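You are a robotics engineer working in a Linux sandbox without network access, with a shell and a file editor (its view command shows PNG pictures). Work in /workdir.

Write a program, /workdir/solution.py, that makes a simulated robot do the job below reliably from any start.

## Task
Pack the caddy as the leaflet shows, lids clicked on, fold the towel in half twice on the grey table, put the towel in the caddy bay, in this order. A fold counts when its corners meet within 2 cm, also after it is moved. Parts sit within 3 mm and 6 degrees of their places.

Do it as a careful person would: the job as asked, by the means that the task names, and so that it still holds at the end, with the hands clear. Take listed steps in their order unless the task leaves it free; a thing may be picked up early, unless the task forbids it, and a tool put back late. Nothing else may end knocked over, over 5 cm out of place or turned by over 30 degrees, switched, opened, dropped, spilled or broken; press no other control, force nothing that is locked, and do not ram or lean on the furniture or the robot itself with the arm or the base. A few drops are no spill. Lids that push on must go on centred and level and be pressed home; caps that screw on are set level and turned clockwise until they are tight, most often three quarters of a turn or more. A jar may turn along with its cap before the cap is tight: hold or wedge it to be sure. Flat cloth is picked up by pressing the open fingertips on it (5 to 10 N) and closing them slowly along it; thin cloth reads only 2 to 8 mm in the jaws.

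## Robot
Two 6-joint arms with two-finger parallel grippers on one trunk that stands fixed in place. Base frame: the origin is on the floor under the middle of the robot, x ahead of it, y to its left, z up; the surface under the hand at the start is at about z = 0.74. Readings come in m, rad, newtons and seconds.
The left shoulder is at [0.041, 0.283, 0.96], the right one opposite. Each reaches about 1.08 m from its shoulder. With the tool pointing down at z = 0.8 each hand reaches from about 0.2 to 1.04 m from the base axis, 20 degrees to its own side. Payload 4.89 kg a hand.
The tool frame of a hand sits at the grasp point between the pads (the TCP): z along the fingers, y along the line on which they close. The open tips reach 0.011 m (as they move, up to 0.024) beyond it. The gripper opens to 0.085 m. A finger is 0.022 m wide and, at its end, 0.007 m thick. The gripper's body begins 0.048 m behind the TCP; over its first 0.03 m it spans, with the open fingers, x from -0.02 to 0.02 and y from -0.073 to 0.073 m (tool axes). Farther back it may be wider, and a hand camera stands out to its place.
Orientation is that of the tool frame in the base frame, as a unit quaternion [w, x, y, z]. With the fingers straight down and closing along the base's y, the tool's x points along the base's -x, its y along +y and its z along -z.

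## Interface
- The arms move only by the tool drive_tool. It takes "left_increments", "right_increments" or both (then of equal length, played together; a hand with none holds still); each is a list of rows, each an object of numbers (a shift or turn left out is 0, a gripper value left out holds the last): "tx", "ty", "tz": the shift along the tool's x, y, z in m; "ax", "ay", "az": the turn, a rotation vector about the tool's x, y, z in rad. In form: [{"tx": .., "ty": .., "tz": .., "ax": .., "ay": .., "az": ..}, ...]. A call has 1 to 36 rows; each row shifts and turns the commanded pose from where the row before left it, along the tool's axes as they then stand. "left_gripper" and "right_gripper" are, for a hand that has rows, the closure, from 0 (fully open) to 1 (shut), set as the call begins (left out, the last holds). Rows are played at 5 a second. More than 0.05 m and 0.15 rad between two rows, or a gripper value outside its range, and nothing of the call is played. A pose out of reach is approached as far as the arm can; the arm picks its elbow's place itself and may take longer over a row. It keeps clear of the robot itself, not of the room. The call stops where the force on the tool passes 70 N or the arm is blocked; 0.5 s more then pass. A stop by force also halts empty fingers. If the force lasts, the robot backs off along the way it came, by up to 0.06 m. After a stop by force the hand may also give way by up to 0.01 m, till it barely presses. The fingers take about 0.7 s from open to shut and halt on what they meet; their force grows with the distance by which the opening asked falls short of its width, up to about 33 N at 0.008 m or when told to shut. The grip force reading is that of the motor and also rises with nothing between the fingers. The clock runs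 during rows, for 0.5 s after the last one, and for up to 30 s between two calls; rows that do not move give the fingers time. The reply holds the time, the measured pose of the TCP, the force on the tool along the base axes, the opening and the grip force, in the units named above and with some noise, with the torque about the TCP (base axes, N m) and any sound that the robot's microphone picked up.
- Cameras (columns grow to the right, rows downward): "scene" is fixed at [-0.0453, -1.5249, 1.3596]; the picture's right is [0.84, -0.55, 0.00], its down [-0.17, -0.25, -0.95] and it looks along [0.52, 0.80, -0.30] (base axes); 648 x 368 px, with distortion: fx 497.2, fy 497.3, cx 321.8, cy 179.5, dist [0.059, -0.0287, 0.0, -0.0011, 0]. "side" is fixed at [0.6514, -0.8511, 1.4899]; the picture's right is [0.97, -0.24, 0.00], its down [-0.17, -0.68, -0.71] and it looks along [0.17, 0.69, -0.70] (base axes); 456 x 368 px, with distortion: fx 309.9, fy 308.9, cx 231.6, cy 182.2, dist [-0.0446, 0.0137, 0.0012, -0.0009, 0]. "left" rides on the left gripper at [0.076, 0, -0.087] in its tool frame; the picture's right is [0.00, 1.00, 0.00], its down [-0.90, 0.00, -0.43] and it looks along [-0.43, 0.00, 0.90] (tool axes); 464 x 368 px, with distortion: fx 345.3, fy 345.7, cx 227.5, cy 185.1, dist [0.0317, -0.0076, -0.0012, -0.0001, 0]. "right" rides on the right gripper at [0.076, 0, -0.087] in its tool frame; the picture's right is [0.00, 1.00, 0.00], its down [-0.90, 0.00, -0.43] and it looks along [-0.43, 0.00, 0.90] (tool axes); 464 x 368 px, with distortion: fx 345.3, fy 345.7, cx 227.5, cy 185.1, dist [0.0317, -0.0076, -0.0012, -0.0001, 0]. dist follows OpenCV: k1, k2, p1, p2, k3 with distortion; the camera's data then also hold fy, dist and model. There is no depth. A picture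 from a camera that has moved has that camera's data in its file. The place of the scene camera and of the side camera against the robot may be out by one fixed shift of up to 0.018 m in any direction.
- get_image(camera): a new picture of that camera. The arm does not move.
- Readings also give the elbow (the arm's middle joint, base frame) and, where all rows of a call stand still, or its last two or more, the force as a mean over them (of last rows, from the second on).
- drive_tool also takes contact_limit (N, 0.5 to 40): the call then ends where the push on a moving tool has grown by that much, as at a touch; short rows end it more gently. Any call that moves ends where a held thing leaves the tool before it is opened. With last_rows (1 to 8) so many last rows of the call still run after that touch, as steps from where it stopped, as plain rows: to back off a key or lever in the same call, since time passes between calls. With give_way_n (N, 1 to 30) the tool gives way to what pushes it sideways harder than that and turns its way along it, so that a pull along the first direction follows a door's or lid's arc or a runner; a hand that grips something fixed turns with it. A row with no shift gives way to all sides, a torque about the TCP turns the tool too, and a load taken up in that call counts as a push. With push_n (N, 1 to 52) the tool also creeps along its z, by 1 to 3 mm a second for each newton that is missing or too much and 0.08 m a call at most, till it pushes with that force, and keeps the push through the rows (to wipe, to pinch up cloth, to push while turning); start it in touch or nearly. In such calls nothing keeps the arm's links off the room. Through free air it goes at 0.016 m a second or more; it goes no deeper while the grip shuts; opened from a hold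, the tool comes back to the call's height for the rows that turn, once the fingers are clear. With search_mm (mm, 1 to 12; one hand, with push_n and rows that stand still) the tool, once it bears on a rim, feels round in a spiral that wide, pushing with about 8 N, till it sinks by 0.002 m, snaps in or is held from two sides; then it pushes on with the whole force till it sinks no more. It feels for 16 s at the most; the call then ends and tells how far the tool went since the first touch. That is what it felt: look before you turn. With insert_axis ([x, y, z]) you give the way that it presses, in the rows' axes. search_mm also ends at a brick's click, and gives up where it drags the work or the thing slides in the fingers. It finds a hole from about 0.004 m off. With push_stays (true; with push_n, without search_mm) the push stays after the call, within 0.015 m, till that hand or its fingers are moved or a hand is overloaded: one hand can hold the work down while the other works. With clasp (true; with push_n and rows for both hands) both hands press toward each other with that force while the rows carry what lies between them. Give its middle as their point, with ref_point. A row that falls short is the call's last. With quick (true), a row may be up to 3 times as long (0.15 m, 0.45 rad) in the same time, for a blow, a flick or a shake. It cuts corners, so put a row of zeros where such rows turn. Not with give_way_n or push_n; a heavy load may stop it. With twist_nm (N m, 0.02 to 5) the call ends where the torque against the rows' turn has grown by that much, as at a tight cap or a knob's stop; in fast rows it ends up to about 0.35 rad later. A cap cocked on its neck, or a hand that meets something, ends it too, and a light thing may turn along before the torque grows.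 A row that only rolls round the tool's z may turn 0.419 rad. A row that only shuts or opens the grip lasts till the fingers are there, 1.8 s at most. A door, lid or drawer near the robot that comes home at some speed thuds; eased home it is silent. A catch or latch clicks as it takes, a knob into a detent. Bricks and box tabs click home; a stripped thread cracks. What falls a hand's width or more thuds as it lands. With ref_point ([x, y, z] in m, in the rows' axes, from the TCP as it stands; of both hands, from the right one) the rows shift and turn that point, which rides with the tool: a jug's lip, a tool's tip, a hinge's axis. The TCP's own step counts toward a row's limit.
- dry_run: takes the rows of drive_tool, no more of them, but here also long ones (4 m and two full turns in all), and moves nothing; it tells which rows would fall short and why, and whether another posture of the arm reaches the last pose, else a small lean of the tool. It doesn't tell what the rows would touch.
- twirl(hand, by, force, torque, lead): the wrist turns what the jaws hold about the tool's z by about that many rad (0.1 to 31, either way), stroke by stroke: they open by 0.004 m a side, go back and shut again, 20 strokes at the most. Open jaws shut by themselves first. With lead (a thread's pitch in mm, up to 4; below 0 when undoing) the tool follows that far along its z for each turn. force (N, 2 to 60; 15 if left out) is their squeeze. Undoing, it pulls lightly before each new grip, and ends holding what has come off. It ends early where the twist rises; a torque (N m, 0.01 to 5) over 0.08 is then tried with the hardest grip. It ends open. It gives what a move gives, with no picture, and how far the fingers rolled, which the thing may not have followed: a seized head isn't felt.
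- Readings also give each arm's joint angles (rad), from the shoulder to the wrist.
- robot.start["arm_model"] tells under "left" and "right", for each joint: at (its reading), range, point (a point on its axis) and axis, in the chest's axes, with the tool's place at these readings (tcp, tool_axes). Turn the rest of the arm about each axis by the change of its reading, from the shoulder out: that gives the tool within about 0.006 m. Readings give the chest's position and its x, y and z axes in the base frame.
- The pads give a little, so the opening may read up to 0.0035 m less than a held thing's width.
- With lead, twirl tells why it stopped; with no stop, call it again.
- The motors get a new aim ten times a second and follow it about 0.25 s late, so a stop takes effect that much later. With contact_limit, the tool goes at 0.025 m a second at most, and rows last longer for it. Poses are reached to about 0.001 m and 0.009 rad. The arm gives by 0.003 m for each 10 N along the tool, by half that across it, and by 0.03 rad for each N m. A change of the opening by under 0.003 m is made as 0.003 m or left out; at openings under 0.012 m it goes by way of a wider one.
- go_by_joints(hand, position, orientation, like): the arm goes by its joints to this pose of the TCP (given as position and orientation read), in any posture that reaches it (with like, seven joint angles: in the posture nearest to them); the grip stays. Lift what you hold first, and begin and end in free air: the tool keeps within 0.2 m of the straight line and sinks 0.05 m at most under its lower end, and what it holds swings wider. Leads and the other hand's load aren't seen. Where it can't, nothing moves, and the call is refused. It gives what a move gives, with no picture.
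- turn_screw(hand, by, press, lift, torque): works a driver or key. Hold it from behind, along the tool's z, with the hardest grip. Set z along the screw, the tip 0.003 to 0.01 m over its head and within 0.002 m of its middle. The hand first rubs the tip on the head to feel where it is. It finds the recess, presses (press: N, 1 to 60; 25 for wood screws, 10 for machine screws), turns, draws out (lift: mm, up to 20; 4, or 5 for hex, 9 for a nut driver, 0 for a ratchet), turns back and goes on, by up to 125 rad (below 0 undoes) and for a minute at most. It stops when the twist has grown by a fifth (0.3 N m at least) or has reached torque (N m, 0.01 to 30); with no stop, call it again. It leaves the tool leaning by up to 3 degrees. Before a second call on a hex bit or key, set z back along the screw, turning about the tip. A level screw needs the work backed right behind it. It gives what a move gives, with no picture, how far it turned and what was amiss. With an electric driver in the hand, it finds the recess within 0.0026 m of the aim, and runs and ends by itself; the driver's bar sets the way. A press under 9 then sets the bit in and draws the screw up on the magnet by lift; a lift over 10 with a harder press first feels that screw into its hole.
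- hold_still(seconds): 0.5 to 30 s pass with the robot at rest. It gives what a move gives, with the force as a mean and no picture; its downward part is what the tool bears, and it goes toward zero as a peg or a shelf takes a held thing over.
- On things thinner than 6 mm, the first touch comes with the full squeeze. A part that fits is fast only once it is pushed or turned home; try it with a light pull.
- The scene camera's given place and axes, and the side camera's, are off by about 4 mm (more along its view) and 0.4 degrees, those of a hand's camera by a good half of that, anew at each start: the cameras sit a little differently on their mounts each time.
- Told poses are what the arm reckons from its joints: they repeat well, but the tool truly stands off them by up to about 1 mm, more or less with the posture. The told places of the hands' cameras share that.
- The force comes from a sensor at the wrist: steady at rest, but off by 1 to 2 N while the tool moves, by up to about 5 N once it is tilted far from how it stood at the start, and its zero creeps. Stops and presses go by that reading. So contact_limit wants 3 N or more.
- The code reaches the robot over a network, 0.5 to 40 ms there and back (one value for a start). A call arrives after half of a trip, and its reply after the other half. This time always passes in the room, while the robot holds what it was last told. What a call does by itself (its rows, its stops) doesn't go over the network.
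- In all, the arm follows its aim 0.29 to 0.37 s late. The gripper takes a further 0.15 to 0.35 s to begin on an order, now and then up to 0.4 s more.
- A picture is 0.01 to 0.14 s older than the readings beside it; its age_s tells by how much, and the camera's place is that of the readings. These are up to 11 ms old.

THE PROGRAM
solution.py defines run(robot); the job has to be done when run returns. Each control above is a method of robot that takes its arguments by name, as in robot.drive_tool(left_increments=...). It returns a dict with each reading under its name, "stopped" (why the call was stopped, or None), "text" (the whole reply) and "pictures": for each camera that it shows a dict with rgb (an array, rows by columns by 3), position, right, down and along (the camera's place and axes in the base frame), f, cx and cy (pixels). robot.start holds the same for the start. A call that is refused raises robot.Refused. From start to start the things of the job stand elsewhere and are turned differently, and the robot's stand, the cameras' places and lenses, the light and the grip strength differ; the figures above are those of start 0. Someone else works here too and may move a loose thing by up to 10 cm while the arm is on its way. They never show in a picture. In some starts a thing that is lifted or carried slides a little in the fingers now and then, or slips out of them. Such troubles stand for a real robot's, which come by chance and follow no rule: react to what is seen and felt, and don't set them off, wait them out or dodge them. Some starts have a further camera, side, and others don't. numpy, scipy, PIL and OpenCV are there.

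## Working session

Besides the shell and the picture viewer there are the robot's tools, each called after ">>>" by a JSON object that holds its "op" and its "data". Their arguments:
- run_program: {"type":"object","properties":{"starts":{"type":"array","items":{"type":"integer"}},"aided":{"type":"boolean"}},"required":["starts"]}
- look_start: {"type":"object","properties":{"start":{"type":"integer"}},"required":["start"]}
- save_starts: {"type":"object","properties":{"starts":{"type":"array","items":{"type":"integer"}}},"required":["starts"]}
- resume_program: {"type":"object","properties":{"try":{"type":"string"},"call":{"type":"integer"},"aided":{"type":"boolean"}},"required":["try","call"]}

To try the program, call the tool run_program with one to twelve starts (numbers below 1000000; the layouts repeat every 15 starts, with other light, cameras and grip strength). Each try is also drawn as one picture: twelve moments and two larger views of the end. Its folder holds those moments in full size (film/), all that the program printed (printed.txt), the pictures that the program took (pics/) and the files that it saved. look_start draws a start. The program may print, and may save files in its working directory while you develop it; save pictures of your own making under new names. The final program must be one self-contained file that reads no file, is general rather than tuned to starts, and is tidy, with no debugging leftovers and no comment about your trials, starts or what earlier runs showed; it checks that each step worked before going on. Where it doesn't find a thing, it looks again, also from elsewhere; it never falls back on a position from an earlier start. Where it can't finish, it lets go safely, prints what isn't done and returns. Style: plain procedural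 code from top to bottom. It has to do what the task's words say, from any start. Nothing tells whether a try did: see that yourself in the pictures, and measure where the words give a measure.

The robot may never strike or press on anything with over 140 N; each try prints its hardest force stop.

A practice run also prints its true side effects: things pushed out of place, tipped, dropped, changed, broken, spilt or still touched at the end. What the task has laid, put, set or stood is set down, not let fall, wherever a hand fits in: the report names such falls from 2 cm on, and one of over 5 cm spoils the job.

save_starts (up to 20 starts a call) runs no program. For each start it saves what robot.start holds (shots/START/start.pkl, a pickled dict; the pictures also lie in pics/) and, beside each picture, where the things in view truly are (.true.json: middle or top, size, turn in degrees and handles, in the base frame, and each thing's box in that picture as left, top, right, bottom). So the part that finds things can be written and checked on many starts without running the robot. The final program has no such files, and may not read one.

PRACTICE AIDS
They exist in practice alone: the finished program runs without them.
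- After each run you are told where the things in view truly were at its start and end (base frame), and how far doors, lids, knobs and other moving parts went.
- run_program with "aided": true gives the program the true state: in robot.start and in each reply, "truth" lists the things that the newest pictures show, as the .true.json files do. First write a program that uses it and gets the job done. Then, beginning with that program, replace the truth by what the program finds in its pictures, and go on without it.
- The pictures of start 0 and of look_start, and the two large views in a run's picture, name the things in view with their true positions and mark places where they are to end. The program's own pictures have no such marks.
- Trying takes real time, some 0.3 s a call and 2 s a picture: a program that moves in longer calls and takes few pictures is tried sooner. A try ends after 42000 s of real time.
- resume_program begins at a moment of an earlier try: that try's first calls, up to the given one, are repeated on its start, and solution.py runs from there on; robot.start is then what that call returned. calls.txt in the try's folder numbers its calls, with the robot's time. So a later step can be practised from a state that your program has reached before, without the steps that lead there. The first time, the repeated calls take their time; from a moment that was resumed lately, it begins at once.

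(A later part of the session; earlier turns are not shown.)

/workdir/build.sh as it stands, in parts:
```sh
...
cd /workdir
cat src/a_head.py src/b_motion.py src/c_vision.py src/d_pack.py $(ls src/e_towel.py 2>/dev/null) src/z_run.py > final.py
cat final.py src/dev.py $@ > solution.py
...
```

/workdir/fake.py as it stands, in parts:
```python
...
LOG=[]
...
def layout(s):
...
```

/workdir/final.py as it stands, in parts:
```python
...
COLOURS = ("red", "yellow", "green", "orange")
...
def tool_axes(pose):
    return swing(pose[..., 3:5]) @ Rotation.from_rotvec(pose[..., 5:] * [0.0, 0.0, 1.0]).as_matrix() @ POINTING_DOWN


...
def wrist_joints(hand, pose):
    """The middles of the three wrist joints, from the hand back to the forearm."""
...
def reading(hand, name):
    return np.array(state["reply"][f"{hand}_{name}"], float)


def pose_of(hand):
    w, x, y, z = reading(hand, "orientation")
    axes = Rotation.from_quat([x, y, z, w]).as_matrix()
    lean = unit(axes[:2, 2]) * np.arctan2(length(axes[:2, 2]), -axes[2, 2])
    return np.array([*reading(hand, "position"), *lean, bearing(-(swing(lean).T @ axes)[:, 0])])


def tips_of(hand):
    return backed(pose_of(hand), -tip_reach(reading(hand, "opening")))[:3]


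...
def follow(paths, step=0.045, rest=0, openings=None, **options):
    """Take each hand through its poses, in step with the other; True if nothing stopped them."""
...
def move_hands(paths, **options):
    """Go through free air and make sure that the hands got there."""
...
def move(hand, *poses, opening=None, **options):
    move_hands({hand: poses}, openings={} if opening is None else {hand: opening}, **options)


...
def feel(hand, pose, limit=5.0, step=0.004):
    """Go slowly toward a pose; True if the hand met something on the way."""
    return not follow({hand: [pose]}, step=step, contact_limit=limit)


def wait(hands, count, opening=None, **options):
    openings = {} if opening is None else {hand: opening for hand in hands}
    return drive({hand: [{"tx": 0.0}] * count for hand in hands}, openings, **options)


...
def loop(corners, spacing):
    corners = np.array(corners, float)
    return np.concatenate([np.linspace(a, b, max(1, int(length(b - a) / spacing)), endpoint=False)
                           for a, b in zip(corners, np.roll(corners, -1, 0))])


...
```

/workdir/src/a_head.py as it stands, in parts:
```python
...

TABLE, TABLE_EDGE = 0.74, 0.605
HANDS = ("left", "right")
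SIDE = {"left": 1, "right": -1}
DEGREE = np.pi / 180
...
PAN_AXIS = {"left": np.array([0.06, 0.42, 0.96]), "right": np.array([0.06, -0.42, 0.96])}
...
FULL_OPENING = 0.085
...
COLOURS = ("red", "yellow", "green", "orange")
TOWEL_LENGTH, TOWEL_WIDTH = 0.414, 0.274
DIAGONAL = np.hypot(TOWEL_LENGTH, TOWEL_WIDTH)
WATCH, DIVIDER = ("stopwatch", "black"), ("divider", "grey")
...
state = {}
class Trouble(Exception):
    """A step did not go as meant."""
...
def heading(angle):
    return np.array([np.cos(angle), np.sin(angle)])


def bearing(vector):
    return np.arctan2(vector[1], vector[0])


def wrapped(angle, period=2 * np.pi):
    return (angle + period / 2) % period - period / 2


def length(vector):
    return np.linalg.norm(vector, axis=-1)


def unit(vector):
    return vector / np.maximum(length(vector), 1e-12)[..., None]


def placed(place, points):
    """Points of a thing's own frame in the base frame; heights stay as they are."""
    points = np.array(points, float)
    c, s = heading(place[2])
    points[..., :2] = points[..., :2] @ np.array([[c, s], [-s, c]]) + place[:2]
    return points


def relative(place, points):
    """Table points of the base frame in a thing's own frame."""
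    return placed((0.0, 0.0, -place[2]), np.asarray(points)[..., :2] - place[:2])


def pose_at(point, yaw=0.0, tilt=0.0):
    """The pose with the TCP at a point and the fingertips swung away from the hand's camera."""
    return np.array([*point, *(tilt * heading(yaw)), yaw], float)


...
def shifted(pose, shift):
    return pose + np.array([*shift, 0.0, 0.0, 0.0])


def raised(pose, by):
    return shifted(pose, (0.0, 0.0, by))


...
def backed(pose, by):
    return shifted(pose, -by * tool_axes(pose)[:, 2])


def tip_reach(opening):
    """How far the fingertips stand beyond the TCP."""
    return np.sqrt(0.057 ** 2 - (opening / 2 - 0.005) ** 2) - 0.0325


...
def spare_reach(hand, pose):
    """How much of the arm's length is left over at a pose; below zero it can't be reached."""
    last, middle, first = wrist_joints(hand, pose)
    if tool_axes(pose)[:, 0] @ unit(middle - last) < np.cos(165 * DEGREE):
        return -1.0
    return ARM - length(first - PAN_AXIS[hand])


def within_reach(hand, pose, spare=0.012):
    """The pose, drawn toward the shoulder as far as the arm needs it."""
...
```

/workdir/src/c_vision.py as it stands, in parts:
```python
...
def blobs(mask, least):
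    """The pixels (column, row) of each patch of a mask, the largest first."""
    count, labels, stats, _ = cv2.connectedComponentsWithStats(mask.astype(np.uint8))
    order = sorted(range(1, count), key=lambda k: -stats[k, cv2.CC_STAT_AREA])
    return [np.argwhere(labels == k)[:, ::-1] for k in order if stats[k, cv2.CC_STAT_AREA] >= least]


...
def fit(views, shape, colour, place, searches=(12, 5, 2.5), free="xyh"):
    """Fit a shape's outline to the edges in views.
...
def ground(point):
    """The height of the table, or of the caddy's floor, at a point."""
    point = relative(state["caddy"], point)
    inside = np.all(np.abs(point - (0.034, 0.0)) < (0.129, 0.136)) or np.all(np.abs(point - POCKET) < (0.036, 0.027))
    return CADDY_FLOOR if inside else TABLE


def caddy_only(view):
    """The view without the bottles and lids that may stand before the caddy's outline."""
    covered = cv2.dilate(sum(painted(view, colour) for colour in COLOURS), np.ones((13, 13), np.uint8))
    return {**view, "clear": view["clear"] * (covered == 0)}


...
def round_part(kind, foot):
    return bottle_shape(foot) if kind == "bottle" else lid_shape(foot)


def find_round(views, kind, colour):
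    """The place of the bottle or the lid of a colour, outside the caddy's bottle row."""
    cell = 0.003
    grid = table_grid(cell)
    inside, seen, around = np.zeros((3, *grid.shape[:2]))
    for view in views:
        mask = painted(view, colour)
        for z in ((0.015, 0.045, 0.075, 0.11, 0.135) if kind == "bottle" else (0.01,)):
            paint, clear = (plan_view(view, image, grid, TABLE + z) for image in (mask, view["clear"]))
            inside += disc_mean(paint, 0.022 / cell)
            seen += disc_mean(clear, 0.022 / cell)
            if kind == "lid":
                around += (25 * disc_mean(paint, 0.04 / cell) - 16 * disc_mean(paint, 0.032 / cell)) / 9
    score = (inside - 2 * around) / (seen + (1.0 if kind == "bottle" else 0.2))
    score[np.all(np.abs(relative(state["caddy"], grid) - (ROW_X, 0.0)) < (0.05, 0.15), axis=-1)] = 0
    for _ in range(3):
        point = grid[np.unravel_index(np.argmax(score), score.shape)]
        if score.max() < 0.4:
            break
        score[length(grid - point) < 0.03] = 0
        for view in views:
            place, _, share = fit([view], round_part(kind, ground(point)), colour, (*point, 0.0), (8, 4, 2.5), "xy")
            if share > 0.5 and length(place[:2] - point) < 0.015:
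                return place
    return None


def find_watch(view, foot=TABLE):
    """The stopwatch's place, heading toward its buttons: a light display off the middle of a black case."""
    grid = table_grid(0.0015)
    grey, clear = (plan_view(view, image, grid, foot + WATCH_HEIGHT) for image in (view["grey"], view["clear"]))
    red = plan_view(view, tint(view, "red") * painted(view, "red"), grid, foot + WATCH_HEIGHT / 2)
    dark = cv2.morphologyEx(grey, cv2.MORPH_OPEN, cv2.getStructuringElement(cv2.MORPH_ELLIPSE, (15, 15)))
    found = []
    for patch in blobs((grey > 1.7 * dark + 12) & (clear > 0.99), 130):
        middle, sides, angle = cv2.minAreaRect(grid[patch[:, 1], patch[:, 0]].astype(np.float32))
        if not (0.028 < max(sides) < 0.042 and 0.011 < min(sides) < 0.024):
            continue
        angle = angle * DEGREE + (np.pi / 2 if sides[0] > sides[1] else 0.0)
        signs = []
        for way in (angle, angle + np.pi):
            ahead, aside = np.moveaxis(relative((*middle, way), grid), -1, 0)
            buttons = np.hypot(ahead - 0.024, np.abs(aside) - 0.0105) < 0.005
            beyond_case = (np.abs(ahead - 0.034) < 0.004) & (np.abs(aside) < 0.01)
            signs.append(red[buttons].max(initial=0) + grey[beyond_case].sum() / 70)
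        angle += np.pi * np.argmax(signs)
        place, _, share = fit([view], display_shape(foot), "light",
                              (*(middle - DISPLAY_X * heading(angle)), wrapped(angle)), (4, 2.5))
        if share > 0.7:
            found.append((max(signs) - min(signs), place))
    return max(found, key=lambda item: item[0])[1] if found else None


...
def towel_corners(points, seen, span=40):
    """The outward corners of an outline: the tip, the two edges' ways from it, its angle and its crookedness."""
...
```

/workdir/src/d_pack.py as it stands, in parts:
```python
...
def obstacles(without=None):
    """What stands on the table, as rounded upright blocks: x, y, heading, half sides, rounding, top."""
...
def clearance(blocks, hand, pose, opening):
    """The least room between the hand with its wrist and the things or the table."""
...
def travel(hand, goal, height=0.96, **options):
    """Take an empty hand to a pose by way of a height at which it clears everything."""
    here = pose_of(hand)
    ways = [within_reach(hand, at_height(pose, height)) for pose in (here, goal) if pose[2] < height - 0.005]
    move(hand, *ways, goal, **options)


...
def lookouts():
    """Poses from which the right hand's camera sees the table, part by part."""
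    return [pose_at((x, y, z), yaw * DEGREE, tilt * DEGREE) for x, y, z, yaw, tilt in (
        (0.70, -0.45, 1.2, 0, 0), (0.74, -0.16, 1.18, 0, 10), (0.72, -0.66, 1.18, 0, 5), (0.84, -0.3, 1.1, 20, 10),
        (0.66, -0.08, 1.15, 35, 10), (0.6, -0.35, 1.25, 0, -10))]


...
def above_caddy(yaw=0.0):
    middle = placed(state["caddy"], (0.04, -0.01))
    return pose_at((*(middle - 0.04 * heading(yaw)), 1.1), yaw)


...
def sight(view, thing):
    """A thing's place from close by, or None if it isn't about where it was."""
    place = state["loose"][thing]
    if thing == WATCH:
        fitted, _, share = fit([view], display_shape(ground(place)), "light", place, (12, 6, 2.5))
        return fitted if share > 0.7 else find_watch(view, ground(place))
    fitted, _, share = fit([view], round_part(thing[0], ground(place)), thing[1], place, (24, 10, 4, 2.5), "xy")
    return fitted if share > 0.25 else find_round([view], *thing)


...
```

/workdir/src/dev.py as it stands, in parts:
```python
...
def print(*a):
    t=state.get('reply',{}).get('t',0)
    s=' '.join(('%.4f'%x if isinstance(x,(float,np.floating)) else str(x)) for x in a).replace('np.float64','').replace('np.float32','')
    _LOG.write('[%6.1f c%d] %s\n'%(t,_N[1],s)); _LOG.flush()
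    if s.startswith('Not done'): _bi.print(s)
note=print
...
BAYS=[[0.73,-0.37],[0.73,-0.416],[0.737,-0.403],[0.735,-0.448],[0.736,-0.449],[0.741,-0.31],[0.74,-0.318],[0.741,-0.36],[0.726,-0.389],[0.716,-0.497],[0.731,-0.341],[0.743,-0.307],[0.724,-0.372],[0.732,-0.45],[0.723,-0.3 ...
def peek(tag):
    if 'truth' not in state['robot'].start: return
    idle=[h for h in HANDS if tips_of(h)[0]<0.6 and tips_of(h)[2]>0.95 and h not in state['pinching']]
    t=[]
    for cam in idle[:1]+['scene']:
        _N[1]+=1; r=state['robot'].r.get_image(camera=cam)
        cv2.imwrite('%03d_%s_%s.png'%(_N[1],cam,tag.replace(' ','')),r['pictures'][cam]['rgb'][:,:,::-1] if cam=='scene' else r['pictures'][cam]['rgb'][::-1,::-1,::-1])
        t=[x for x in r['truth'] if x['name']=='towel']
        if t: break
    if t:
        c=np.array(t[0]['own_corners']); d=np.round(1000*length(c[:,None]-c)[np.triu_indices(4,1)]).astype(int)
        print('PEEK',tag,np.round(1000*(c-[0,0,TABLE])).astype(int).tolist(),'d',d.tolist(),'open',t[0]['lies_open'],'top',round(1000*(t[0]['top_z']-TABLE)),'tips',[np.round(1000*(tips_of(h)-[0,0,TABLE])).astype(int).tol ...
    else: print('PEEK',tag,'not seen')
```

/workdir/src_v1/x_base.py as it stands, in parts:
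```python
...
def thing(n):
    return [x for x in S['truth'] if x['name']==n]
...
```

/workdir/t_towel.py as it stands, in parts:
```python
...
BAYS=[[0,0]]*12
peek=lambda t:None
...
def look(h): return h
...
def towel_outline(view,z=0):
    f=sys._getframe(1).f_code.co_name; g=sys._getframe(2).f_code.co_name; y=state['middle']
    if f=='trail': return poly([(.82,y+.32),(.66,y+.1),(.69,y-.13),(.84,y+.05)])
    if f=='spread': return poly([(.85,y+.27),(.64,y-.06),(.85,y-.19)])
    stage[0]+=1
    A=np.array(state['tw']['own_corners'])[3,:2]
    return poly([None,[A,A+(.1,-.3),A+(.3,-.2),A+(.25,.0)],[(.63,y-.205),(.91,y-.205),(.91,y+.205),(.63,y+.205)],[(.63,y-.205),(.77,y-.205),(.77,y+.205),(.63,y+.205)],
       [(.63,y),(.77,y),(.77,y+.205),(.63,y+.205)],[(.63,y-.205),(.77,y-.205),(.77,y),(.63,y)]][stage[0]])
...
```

```bash
cd /workdir && cp src/e_towel.py v/e_towel_012.py && python3 - <<'E'
import re
p='src/a_head.py'; s=open(p).read()
s=s.replace("TABLE, TABLE_EDGE = 0.74, 0.605","TABLE, TABLE_EDGE = 0.74, 0.595")
s=s.replace("TOWEL_LENGTH, TOWEL_WIDTH = 0.414, 0.274\n","TOWEL_LENGTH, TOWEL_WIDTH, LAYER = 0.414, 0.274, 0.005\n")
open(p,'w').write(s)
p='src/c_vision.py'; s=open(p).read()
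s=s.replace('''def caddy_only(view):''','''def under_leaflet(points):
    """Which table points lie under or behind the leaflet, whose pictures look like the parts."""
    behind, aside = np.moveaxis(points - state["rack"][:2], -1, 0)
    return (behind > 0.1) & (np.abs(aside + 0.075) < 0.27)


def caddy_only(view):''')
s=s.replace('''< (0.05, 0.15), axis=-1)] = 0
''','''< (0.05, 0.15), axis=-1)] = 0
    score[under_leaflet(grid)] = 0
''')
s=s.replace("blobs((grey > 1.7 * dark + 12) & (clear > 0.99), 130)","blobs((grey > 1.7 * dark + 12) & (clear > 0.99) & ~under_leaflet(grid), 130)")
open(p,'w').write(s)
p='src/d_pack.py'; s=open(p).read()
s=s.replace('''    fitted, _, share = fit([view], round_part(thing[0], ground(place)), thing[1], place, (24, 10, 4, 2.5), "xy")
    return fitted if share > 0.25 else''','''    fitted, _, share = fit([view], round_part(thing[0], ground(place)), thing[1], place, (24, 10, 4, 2.5),
                           "xy" if view["hand"] == "right" else "xyz")
    return fitted if share > 0.22 else''')
s=s.replace('''        (0.66, -0.08, 1.15, 35, 10), (0.6, -0.35, 1.25, 0, -10))]''','''        (0.66, -0.08, 1.15, 35, 10), (0.92, -0.45, 1.05, -90, 0), (0.92, -0.45, 1.05, 90, 0), (0.6, -0.35, 1.25, 0, -10))]''')
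open(p,'w').write(s)
E
cat > src/e_towel.py <<'E'
# ---------------------------------------------------------------- handling cloth

def cloth_pose(hand, point, height, yaw, lean=(0.0, 0.0), opening=0.004):
    """The pose with the fingertips at a height over a table point, leaning outward as far as the reach needs."""
    pose = np.array([*point[:2], TABLE + height, *lean, yaw])
    outward = unit(pose[:2] - PAN_AXIS[hand][:2])
    for _ in range(50):
        if spare_reach(hand, backed(pose, tip_reach(opening))) >= 0.012:
            break
        pose[3:5] += DEGREE * outward
    return within_reach(hand, backed(pose, tip_reach(opening)), 0.008)


def level_pose(point, height, roll, opening):
    """The nearly level pose, one finger over the other, with the lower fingertip at a height over a table point."""
    middle = np.array([*point, TABLE + height]) + opening / 2 * np.array([np.cos(LEVEL), 0.0, np.sin(LEVEL)])
    return backed(np.array([*middle, LEVEL, 0.0, roll]), tip_reach(opening))


def holding_hem(hem, roll, layers=0, opening=AJAR):
    """The pose of a hand that has the towel's hem between its fingers, over so many layers of cloth."""
    return level_pose(hem + (HEM_DEPTH, 0.0), 0.0105 + layers * LAYER, roll, opening)


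def over(hand, height):
    """The hand's pose with the fingertips at least this high."""
    return cloth_pose(hand, tips_of(hand), max(height, tips_of(hand)[2] - TABLE), pose_of(hand)[5])


def stand_by(hand):
    """Where a hand waits while the other works on the towel."""
    return pose_at((0.47, state["middle"] + 0.05 + SIDE[hand] * 0.4, 1.02), -SIDE[hand] * 55 * DEGREE, 20 * DEGREE)


def survey(hand, y, height):
    """The towel's outline, seen from above by one hand while the other stands by."""
    other = HANDS[hand == "left"]
    move_hands({hand: [over(hand, 0.2), cloth_pose(hand, (0.625, y), height, 0.0)],
                other: [over(other, 0.2), stand_by(other)]}, openings=dict.fromkeys(HANDS, FULL_OPENING), rest=1)
    return towel_outline(look(hand))


def edge_near(hand, point, way, aside):
    """Where the hand's camera sees the towel's edge stand out farthest against a direction, near a point."""
    points, seen = towel_outline(look(hand))
    ahead, across = relative((*point, bearing(way)), points).T
    near = seen & (np.abs(ahead) < 0.045) & (np.abs(across) < aside)
    if not near.any():
        raise Trouble("the towel isn't where it was seen")
    return points[near & (ahead < ahead[near].min() + 0.0015)].mean(0)


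def pinch(hand, point, way, about, bite, aside=0.03):
    """Pinch the towel at a point of its edge: one finger holds it down while the other sweeps the edge up against it.

    The way leads into the cloth, and the hand's yaw stays near the one given.
    """
    opening, yaw = bite + 0.016, about + wrapped(bearing(way) - np.pi / 2 - about, np.pi)
    move(hand, over(hand, 0.13), cloth_pose(hand, point, 0.13, yaw), opening=FULL_OPENING, rest=1)
    edge = edge_near(hand, point, way, aside)
    note("close look", (edge - point) * 1000)

    def jaws(width, height, tilt=0.0):
        return cloth_pose(hand, edge + (bite - width / 2 * np.cos(tilt)) * way, height - width / 2 * np.sin(tilt),
                          yaw, tilt * way, width)

    move(hand, jaws(opening, 0.05), jaws(opening, 0.034), jaws(opening, 0.018), opening=opening)
    feel(hand, jaws(opening, -0.001), 6.0, 0.003)
    thick = tips_of(hand)[2] - TABLE
    note("pressed", thick, reading(hand, "force"))
    for width in np.linspace(opening, 0.0, 5)[int(thick < 0.0045):]:
        tilt = np.arcsin(np.clip((thick - 0.002) / (width + 0.007), 0.0, 0.4))
        follow({hand: [jaws(width, thick, tilt)]}, rest=1, push_n=7, openings={hand: width})
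    state["pinching"].add(hand)
    peek("pinched")
    check_grips()


def take_hem(hems, rolls, opening):
    """Grip the towel by its faces where its hem overhangs the table: the lower finger goes under it and lifts it."""
    paths = {}
    for hand, (x, y) in hems.items():
        stops = ((x - 0.035, 0.03), (x - 0.03, -0.024), (TABLE_EDGE - 0.006, -0.024))
        paths[hand] = [over(hand, 0.12), cloth_pose(hand, (0.57, y), 0.14, rolls[hand], (LEVEL / 2, 0.0)),
                       *(level_pose((ahead, y), height, rolls[hand], opening) for ahead, height in stops)]
    move_hands(paths, openings=dict.fromkeys(hems, opening), step=0.03, rest=1)
    peek("under")
    move_hands({hand: [level_pose((TABLE_EDGE - 0.006, hem[1]), 0.0105, rolls[hand], opening),
                       holding_hem(hem, rolls[hand], opening=opening)] for hand, hem in hems.items()}, step=0.012)
    wait(hems, 1, AJAR)
    move_hands({hand: [holding_hem(hem, rolls[hand])] for hand, hem in hems.items()})
    peek("ajar")
    wait(hems, 1, 0.0)
    state["pinching"] |= set(hems)
    peek("clasped", list(hems))
    check_grips()


def leave_hem(hands):
    state["pinching"] -= set(hands)
    wait(hands, 1, AJAR)
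    peek("opened")
    move_hands({hand: [shifted(pose_of(hand), (-0.055, 0.0, 0.0))] for hand in hands}, step=0.014)


def check_grips():
    note("holding", [(hand, reading(hand, "opening"), reading(hand, "force")) for hand in state["pinching"]])
    if any(reading(hand, "opening") < 0.001 for hand in state["pinching"]):
        raise Trouble("the towel isn't in the fingers")


def haul(paths, step=0.04, rest=0):
    """Move the hands that hold the towel."""
    if not follow(paths, step=step, rest=rest):
        raise Trouble("the towel slipped or caught: " + state["reply"]["stopped"])
    check_grips()


def unpinch(hands, away=(0.0, 0.0, 0.03), opening=0.05):
    state["pinching"] -= set(hands)
    wait(hands, 1, opening)
    move_hands({hand: [shifted(pose_of(hand), away)] for hand in hands}, step=0.015)


def lay_off():
    """Lay the towel on the table from whichever hand still holds it."""
    holding = [hand for hand in HANDS if hand in state["pinching"] and reading(hand, "opening") > 0.001]
    state["pinching"] = set()
    wait([hand for hand in HANDS if hand not in holding[:1]], 1, 0.05)
    for hand in holding[:1]:
        other, y = HANDS[hand == "left"], state["middle"]
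        move(other, over(other, 0.2), stand_by(other))
        move(hand, over(hand, 0.5), cloth_pose(hand, (0.76, y - 0.04), 0.5, 0.0),
             cloth_pose(hand, (0.76, y + 0.22), 0.03, 0.0))
        unpinch([hand])


def abreast(span, y, yaws, stops):
    """Paths for both hands side by side; each stop is an x, a height and a tilt away from the robot."""
    return {hand: [cloth_pose(hand, (x, y + SIDE[hand] * span / 2), height, yaw * DEGREE, (tilt * DEGREE, 0.0))
                   for x, height, tilt in stops] for hand, yaw in zip(HANDS, yaws)}


def drape(span, drop, y, yaws, hem, height):
    """Holding two corners a span apart, let the towel hang, then draw it over the table's edge till its hem is at an x."""
    haul({hand: [over(hand, 0.12)] for hand in HANDS})
    front = TABLE_EDGE - 0.045
    haul(abreast(span, y, yaws, [(0.65, drop + 0.03, 0), (front, drop + 0.03, 0), (front, drop - 0.1, 0)]), rest=1)
    peek("hang2")
    haul(abreast(span, y, yaws, [(0.7, drop / 2.5, 0), (hem + drop - 0.05, height + 0.02, 0), (hem + drop, height, 0)]), 0.035)
    peek("draped")


# ---------------------------------------------------------------- spreading the towel

def inward(points, tip):
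    """The way into the cloth from a corner of its outline."""
    return unit(unit(points[np.abs(length(points - tip) - 0.03) < 0.005] - tip).mean(0))


def flaw(corner):
    """How unlike a flat corner of the towel a corner of its outline is."""
    return abs(corner["angle"] - 88 * DEGREE) / 3 + 150 * corner["crooked"] + 10 * (corner["tip"][0] < TABLE_EDGE + 0.008)


def trail():
    """Let the towel hang from the left hand and draw it out along the table; gives its outline and its trailing end."""
    y, here = state["middle"] + 0.06, tips_of("left")
    haul({"left": [over("left", 0.06), cloth_pose("left", (0.72, here[1] - 0.08), DIAGONAL + 0.01, 0.0),
                   cloth_pose("left", (0.7, y - 0.18), DIAGONAL + 0.01, 0.0)]}, rest=3)
    haul({"left": [cloth_pose("left", (0.7, y - 0.16), DIAGONAL - 0.05, 0.0), cloth_pose("left", (0.72, y - 0.07), DIAGONAL - 0.08, 0.0),
                   cloth_pose("left", (0.8, y + 0.25), 0.11, 0.0), cloth_pose("left", (0.82, y + 0.32), 0.04, 0.0)]})
    move("right", cloth_pose("right", (0.66, y - 0.07), 0.28, 0.0), rest=1)
    points, seen = towel_outline(look("right"))
    peek("trailed")
    return points, points[np.argmax(length(points - tips_of("left")[:2]) * seen)]


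def next_corner(points, seen, side):
    """The clear corner of an outline that is one side of the towel away from the corner in the left hand."""
    corners = [corner for corner in towel_corners(points, seen) if flaw(corner) < 0.5
               and abs(length(corner["tip"] - tips_of("left")[:2]) - (side - V["bite"] / 1.5)) < 0.032]
    return min(corners, key=flaw)["tip"] if corners else None


def spread(points, seen):
    """Find two corners across the towel, from them the two of a short side, and lay it out by those."""
    y, bite = state["middle"], V["bite"]
    inset = bite / np.sqrt(2)
    corners = towel_corners(points, seen)
    note("heap corners", [(corner["tip"], round(corner["angle"] / DEGREE), round(flaw(corner), 2)) for corner in corners])
    if not corners:
        raise Trouble("no corner of the towel in view")
    tip = min(corners, key=flaw)["tip"]
    for _ in range(4):
        pinch("left", tip, inward(points, tip), 45 * DEGREE, bite)
        points, tip = trail()
        note("trail length", length(tip - tips_of("left")[:2]), tip)
        if length(tip - tips_of("left")[:2]) > DIAGONAL - bite - 0.05:
            break
        unpinch(["left"])
        move("right", stand_by("right"))
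    else:
        raise Trouble("can't find two opposite corners of the towel")
    span, drop, yaws = DIAGONAL - 2 * bite - 0.018, 0.21, (-30, 30)
    for _ in range(2):
        pinch("right", tip, inward(points, tip), yaws[1] * DEGREE, bite)
        drape(span, drop, y + span / 2 - 0.11, yaws, TABLE_EDGE + 0.05, 0.012)
        unpinch(["right"])
        held = tips_of("left")
        haul({"left": [cloth_pose("left", held, 0.02, 0.0, (0.0, -20 * DEGREE))],
              "right": [cloth_pose("right", (0.66, held[1] - 0.24), 0.28, 0.0)]}, rest=1)
        wait(["right"], 1, FULL_OPENING)
        points, seen = towel_outline(look("right"))
        note("triangle corners", [(corner["tip"], length(corner["tip"] - held[:2]), round(corner["angle"] / DEGREE), round(flaw(corner), 2)) for corner in towel_corners(points, seen)])
        tip = next_corner(points, seen, TOWEL_WIDTH)
        if tip is not None:
            pinch("right", tip, inward(points, tip), 60 * DEGREE, bite)
            drape(TOWEL_WIDTH - 2 * inset - 0.006, TOWEL_LENGTH - inset, y, (60, 70), TABLE_EDGE - OVERHANG, 0.012)
            unpinch(HANDS)
            return
        tip = next_corner(points, seen, TOWEL_LENGTH)
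        if tip is None:
            break
        span, drop, yaws = TOWEL_LENGTH - 2 * inset - 0.01, TOWEL_WIDTH - inset, (-45, 45)
    raise Trouble("can't make out a short side of the towel")


# ---------------------------------------------------------------- folding

def near_corners(points):
    """The two corners nearest the robot, left and right, if the towel lies open with a short side there; else None."""
    tips = [points[np.argmin(points @ (1, -SIDE[hand]))] for hand in HANDS]
    area = cv2.contourArea(points.astype(np.float32)) / (TOWEL_LENGTH * TOWEL_WIDTH)
    note("near corners", tips, length(tips[0] - tips[1]), "area", area)
    if area > 0.72 and abs(length(tips[0] - tips[1]) - TOWEL_WIDTH) < 0.02:
        return dict(zip(HANDS, tips))
    return None


def hem_corners(guesses):
    """The two corners at the table's edge, each as the hand above it sees it."""
    corners = {hand: edge_near(hand, guesses[hand], heading(-SIDE[hand] * np.pi / 4), 0.045) for hand in HANDS}
    note("hem corners", corners, length(corners["left"] - corners["right"]))
    return corners


def nudge(hand, corner, by):
    """Slide a corner of the towel away from the robot, or toward it, with a fingertip."""
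    spot = np.array([TABLE_EDGE + 0.02 + max(-by, 0.0), corner[1] - SIDE[hand] * 0.03])
    yaw = pose_of(hand)[5]
    move(hand, cloth_pose(hand, spot, 0.05, yaw), cloth_pose(hand, spot, 0.012, yaw), opening=0.0)
    feel(hand, cloth_pose(hand, spot, -0.001, yaw), 4.0, 0.003)
    follow({hand: [shifted(pose_of(hand), (by, 0.0, 0.0))]}, step=0.006, push_n=5)
    move(hand, over(hand, 0.04))


def first_fold(corners):
    """Take the near corners, draw the towel out by them, and bring them back over the other two."""
    y, span = state["middle"], TOWEL_WIDTH - 2 * HEM_INSET
    rolls = {hand: -SIDE[hand] * np.pi / 2 for hand in HANDS}
    for _ in range(4):
        above = abreast(span, (corners["left"][1] + corners["right"][1]) / 2, (-90, 90), [(0.67, 0.11, 0)])
        move_hands(above, openings=dict.fromkeys(HANDS, 0.06), rest=1)
        corners = hem_corners(corners)
        peek("hem")
        wrong = [hand for hand in HANDS if abs(TABLE_EDGE - corners[hand][0] - OVERHANG) > 0.009]
        if not wrong:
            break
        for hand in wrong:
            nudge(hand, corners[hand], TABLE_EDGE - OVERHANG - corners[hand][0])
            corners[hand][0] = TABLE_EDGE - OVERHANG
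    else:
        raise Trouble("the towel's hem doesn't come to lie over the table's edge")
    insets = {hand: (0.0, -SIDE[hand] * HEM_INSET) for hand in HANDS}
    take_hem({hand: corners[hand] + insets[hand] for hand in HANDS}, rolls, 0.06)
    span = max(span - 0.003, min(span, length(corners["left"] - corners["right"]) - 2 * HEM_INSET))
    drape(span, TOWEL_LENGTH - HEM_DEPTH - 0.008, y, (-90, 90), TABLE_EDGE - OVERHANG, 0.035)
    haul(abreast(span, y, (-90, 90), [(0.9, 0.07, 0), (0.8, 0.125, 0), (0.72, 0.125, 0), (0.67, 0.11, 0)]), 0.03, 1)
    peek("back")
    lower = hem_corners({hand: np.array([TABLE_EDGE - OVERHANG, y + SIDE[hand] * TOWEL_WIDTH / 2]) for hand in HANDS})
    middle, span = (lower["left"][1] + lower["right"][1]) / 2, min(span, lower["left"][1] - lower["right"][1] - 2 * HEM_INSET)
    paths = abreast(span, middle, (-90, 90), [(0.63, 0.07, 40)])
    for hand in HANDS:
        paths[hand].append(holding_hem(np.array([lower[hand][0], middle + SIDE[hand] * span / 2]), rolls[hand], 1))
    haul(paths, 0.015, 1)
    peek("over")
    leave_hem(HANDS)


def rectangle(points):
    """The outermost corners of an outline: near right, far right, far left, near left."""
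    corners = np.array([points[np.argmax(points @ way)] for way in ((-1, -1), (1, -1), (1, 1), (-1, 1))])
    note("rectangle", length(corners - np.roll(corners, -1, 0)), cv2.contourArea(points.astype(np.float32)), corners.tolist())
    return corners


def second_fold(corners):
    """Turn the left half of the folded towel over onto the right half, like a page."""
    near_right, far_right, far_left, near_left = corners
    leftward, away = unit(near_left - near_right), unit(far_left - near_left)
    bite, depth = V["bite2"], 0.022
    move("right", over("right", 0.3))
    take_hem({"left": near_left - HEM_INSET * leftward}, {"left": np.pi / 2}, 0.06)
    pinch("right", far_left - depth * away, -leftward, 0.0, bite, 0.006)
    goals = {"left": holding_hem(near_right + HEM_INSET * leftward, -np.pi / 2, 2),
             "right": cloth_pose("right", far_right - depth * away + bite * leftward, 0.024, pose_of("right")[5],
                                 V["tilt2"] * DEGREE * leftward)}
    paths = {}
    for hand, goal in goals.items():
        start = pose_of(hand)
        bow = np.array([-0.008 * (hand == "right"), 0.0, 0.39 * abs(goal[1] - start[1]), 0.0, 0.0, 0.0])
        paths[hand] = []
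        for angle in np.linspace(0, np.pi, 13)[1:]:
            pose = start + (1 - np.cos(angle)) / 2 * (goal - start) + np.sin(angle) * bow
            pose[5] = start[5] + angle / np.pi * (goal - start)[5]
            paths[hand].append(pose)
    haul({hand: path[:6] for hand, path in paths.items()})
    peek("mid")
    haul({hand: path[6:] for hand, path in paths.items()}, rest=1)
    peek("over")
    unpinch(["right"], (*(-0.055 * leftward), 0.02), bite + 0.01)
    move("right", over("right", 0.15))
    peek("far let go", ["right"])
    leave_hem(["left"])


def stow_towel(corners):
    """Take the folded towel by the hem at its loose corners and lay it along the bay."""
    caddy, offset, tilt = state["caddy"], V["offset"], V["tilt3"] * DEGREE
    take_hem({"right": corners[0] + offset * unit(corners[3] - corners[0])}, {"right": np.pi / 2}, 0.075)
    y, aside = tips_of("right")[1], offset - (TOWEL_WIDTH / 4 + 0.004)

    def in_bay(along, height, share):
        return cloth_pose("right", placed(caddy, (aside, along)), height, caddy[2], share * tilt * heading(caddy[2] + np.pi / 2))

    low = 0.02
    while clearance(obstacles(), "right", in_bay(-0.07, low, 1.0), 0.032) < 0.003:
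        low += 0.002
    note("low", low)
    lift = [cloth_pose("right", (0.62, y), 0.09, np.pi / 2, (45 * DEGREE, 0.0)), cloth_pose("right", (0.68, y), 0.21, np.pi / 2)]
    if V["drag"]:
        start = relative(caddy, (0.7, y))[1]
        lift += [in_bay(max(start, 0.22), 0.22, 0.0)]
        stops = [(0.19, 0.2, 0.2), (0.1, 0.16, 0.6), (0.03, 0.12, 0.9), (-0.04, low + 0.025, 1.0), (-0.07, low, 1.0)]
    else:
        lift += [in_bay(0.2, 0.25, 0.0), in_bay(0.09, 0.25, 0.0)]
        stops = [(0.07, 0.2, 0.35), (0.055, 0.178, 0.55), (0.01, 0.15, 0.8), (-0.04, 0.105, 1.0), (-0.07, low, 1.0)]
    haul({"right": lift}, 0.03, 1)
    peek("carry")
    haul({"right": [in_bay(*stop) for stop in stops]}, 0.02, 1)
    peek("in bay")
    state["pinching"] = set()
    wait(["right"], 1, 0.032)
    move("right", raised(backed(pose_of("right"), 0.05), 0.005), step=0.012)
    travel("right", above_caddy(), rest=1, opening=FULL_OPENING)
    corners = rectangle(towel_outline(look("right"), TABLE + 0.015)[0])
    note("in caddy frame", relative(state["caddy"], corners).tolist())
    peek("end", ["right"])


V = {}
LEVEL = 68 * DEGREE
OVERHANG, HEM_DEPTH, HEM_INSET, AJAR = 0.023, 0.026, 0.017, 0.028


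def do_towel():
    k = (int(np.argmin(length(np.array(BAYS) - state["bay0"]))) + 6) % 15
    V.update(bite=(0.038, 0.048)[k % 2], bite2=(0.03, 0.04)[k // 2 % 2], tilt2=(15, 30)[k % 3 == 1],
             offset=(0.035, 0.062)[k % 2], drag=k // 2 % 2, tilt3=(60, 40, 55)[k // 4 % 3])
    state["middle"] = y = max(0.02, placed(state["caddy"], [(-0.096, 0.1375), (0.165, 0.1375)])[:, 1].max() + 0.24)
    note("variant", k, V, "middle", y)
    where = state["towel"][:, 1].mean()
    for _ in range(4):
        try:
            outline = survey("left", where, 0.48)
            where = y + 0.05
            peek("survey", ["left"])
            corners = near_corners(outline[0])
            if corners is None:
                spread(*outline)
                continue
            first_fold(corners)
            corners = rectangle(survey("right", y, 0.24)[0])
            peek("fold1", ["right"])
            second_fold(corners)
            corners = rectangle(survey("right", y - 0.07, 0.18)[0])
            peek("fold2", ["right"])
            stow_towel(corners)
            return
        except Trouble as trouble:
            print("Trying again:", trouble)
            lay_off()
E
python3 - <<'E'
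p='/workdir/src/dev.py'; s=open(p).read()
s=s.replace("def peek(tag):","def peek(tag,own=()):").replace("for cam in idle[:1]+['scene']:","for cam in list(own)+idle[:1]+['scene']:")
s=s.replace("        if t: break\n","        if t and (cam not in own or idle==[] and cam=='x' or cam==own[-1] and tag!='clasped'): break\n")
open(p,'w').write(s)
E
./build.sh; cat t_towel.py fake.py
```

```text
exec(open('/workdir/fake.py').read())
BAYS=[[0,0]]*12
peek=lambda t:None
def poly(c):
    c=np.array(c,float); p=loop(c,0.001); return p,np.ones(len(p),bool)
def look(h): return h
stage=[0]
def edge_near(hand,point,way,aside): return np.array(point)
def towel_outline(view,z=0):
    f=sys._getframe(1).f_code.co_name; g=sys._getframe(2).f_code.co_name; y=state['middle']
    if f=='trail': return poly([(.82,y+.32),(.66,y+.1),(.69,y-.13),(.84,y+.05)])
    if f=='spread': return poly([(.85,y+.27),(.64,y-.06),(.85,y-.19)])
    stage[0]+=1
    A=np.array(state['tw']['own_corners'])[3,:2]
    return poly([None,[A,A+(.1,-.3),A+(.3,-.2),A+(.25,.0)],[(.63,y-.205),(.91,y-.205),(.91,y+.205),(.63,y+.205)],[(.63,y-.205),(.77,y-.205),(.77,y+.205),(.63,y+.205)],
       [(.63,y),(.77,y),(.77,y+.205),(.63,y+.205)],[(.63,y-.205),(.77,y-.205),(.77,y),(.63,y)]][stage[0]])
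for s in (0,9,11,4,7,2,5):
    layout(s); state['pinching']=set(); stage[0]=0; BAYS=[[9,9]]*s+[state['bay0']]; LOG.clear(); do_towel(); print(s,state['robot'].t, 'max lean',max(length(p[3:5]) for h,p,_ in LOG)/DEGREE,stage)
# kinematic stand-in: catches coding errors and reach problems offline (no physics, no real pictures)
import json,sys,time,pickle
import numpy as np
src=open('/workdir/final.py').read()
exec(src); np.set_printoptions(precision=3,suppress=True,linewidth=200)
note=lambda *a:None
LOG=[]
class Fake:
    def __init__(s):
        s.p={'left':np.array([.58,.21,1.06]),'right':np.array([.68,-.38,1.04])}; s.R={h:POINTING_DOWN.copy() for h in HANDS}; s.o={h:.085 for h in HANDS}; s.t=0; s.start=s.rep()
    def rep(s):
        r={'text':'heard: snap','stopped':None,'t':s.t}
        for h in HANDS:
            x,y,z,w=Rotation.from_matrix(s.R[h]).as_quat(); r.update({h+'_position':s.p[h].copy(),h+'_orientation':[w,x,y,z],h+'_opening':s.o[h],h+'_force':[0,0,0]})
        return r
    def drive_tool(s,**k):
        n=0
        for h in HANDS:
            if h+'_gripper' in k:
                s.o[h]=.085*(1-k[h+'_gripper'])
                if len(k[h+'_increments'])==1 and s.o[h]<.06 and round(s.o[h]+.008,4) in (NECK,LID_WIDTH,WATCH_LENGTH,WATCH_WIDTH): s.o[h]+=.008
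                if s.o[h]<.002: s.o[h]=.003
            rows=k.get(h+'_increments',[]); n=max(n,len(rows))
            for r in rows:
                d=np.array([r.get(a,0) for a in('tx','ty','tz')]); a=np.array([r.get(a,0) for a in('ax','ay','az')])
                assert length(d)<=.05 and length(a)<=.15,(d,a)
                s.p[h]=s.p[h]+s.R[h]@d; s.R[h]=s.R[h]@Rotation.from_rotvec(a).as_matrix()
                state['reply']=s.rep(); pose=pose_of(h); LOG.append((h,pose,state['held'] and state['held']['thing']))
                if spare_reach(h,pose)<0: print('  out of reach',h,pose,spare_reach(h,pose),sys._getframe(4).f_code.co_name)
        s.t+=n*.2+.5
        return s.rep()
def layout(s):
    T=json.load(open(f'/workdir/shots/{s}/pics/000_scene.true.json'))['things']; g=lambda n:[x for x in T if x['name']==n]
    b=g('caddy bay')[0]; robot=Fake(); state.clear()
    state.update(robot=robot,reply=robot.start,heard='',held=None,mouth={},order=list(COLOURS),caddy=np.array([*b['top'][:2],np.radians(b['yaw']+90)]),rack=np.array([*g('caddy divider')[1]['centre'][:2],0]),stowed=set(),loose={})
    tw=g('towel')[0]; cs=np.array(tw['corners'])[:,:2]; state['towel']=np.concatenate([np.linspace(a,b,8) for a,b in zip(cs,np.roll(cs,1,0))]); state['tw']=tw; state['bay0']=np.array(b['top'][:2])
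    for k,n in(('bottle','sports bottle'),('lid','bottle lid')):
        for c,x in zip(COLOURS,g(n)): state['loose'][k,c]=np.array([*x['centre'][:2],0])
    w=g('black stopwatch')[0]; state['loose'][WATCH]=np.array([*w['centre'][:2],wrapped(np.radians(w['yaw']+90))])
```

```bash
cd /workdir && wc -l src/e_towel.py && cat > t_towel.py <<'E'
exec(open('/workdir/fake.py').read())
peek=lambda *t:None
def poly(c):
    c=np.array(c,float); p=loop(c,0.001); return p,np.ones(len(p),bool)
def look(h): return h
stage=[0]
def edge_near(hand,point,way,aside): return np.array(point)
def towel_outline(view,z=0):
    f=sys._getframe(1).f_code.co_name; y=state['middle']
    if f=='trail': return poly([(.82,y+.38),(.66,y+.16),(.69,y-.07),(.84,y+.11)])
    if f=='spread':
        h=tips_of('left')[:2]; return poly([h,h+(-.21,-.12),h+(-.02,-.42)])
    stage[0]+=1
    A=np.array(state['tw']['own_corners'])[3,:2]; n=.572
    return poly([None,[A,A+(.02,-.2),A+(.3,-.2),A+(.25,.0)],[(n+.02,y-.137),(n+.414,y-.137),(n+.414,y+.137),(n,y+.137)],[(n,y-.137),(n+.21,y-.137),(n+.21,y+.137),(n,y+.137)],
       [(n,y-.137),(n+.21,y-.137),(n+.21,y),(n,y)],[(.63,y-.205),(.77,y-.205),(.77,y),(.63,y)]][stage[0]])
def q4(h,p):
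    last,mid,first=wrist_joints(h,p); o=first-PAN_AXIS[h]; d=length(o); fw=unit(o*[1,1,0])
    a=np.arctan2(length(o[:2]),o[2]); q1=a-np.arccos(np.clip((.4277**2+d*d-.392**2)/(2*.4277*d),-1,1)); q3=np.pi-np.arccos(np.clip((.4277**2+.392**2-d*d)/(2*.4277*.392),-1,1))
    z=tool_axes(p)[:,2]; return q1+q3+np.arctan2(z@fw,-z[2])
print('model check',q4('right',backed(np.array([.552,-.06,.7313,70*DEGREE,0,np.pi/2]),tip_reach(0))),4.33)
for s in (0,9,11,4,7,2,5,14):
    layout(s); state['stowed']={(k,c) for k in('bottle','lid') for c in COLOURS}; state['loose']={}
    state['pinching']=set(); stage[0]=0; BAYS=[[9,9]]*s+[state['bay0']]; LOG.clear(); do_towel()
    B=obstacles(); B=B[B[:,6]!=TABLE+.05]
    room=min((clearance(B,h,p,0.03),h,tuple(p.round(3).tolist())) for h,p,_ in LOG[40:] if p[1]<state['middle']-.05 and p[0]>.65 and p[2]>.8)
    print(s,round(state['middle'],3),round(state['robot'].t),'max q4',round(max(q4(h,p) for h,p,_ in LOG),2),stage,room)
E
python3 t_towel.py 2>&1 | cut -c1-200 | tail -30
```

```text
393 src/e_towel.py
Traceback (most recent call last):
  File "/workdir/t_towel.py", line 1, in <module>
    exec(open('/workdir/fake.py').read())
    ~~~~^^^^^^^^^^^^^^^^^^^^^^^^^^^^^^^^^
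  File "<string>", line 5, in <module>
  File "<string>", line 1290, in <module>
NameError: name 'AJAR' is not defined
```

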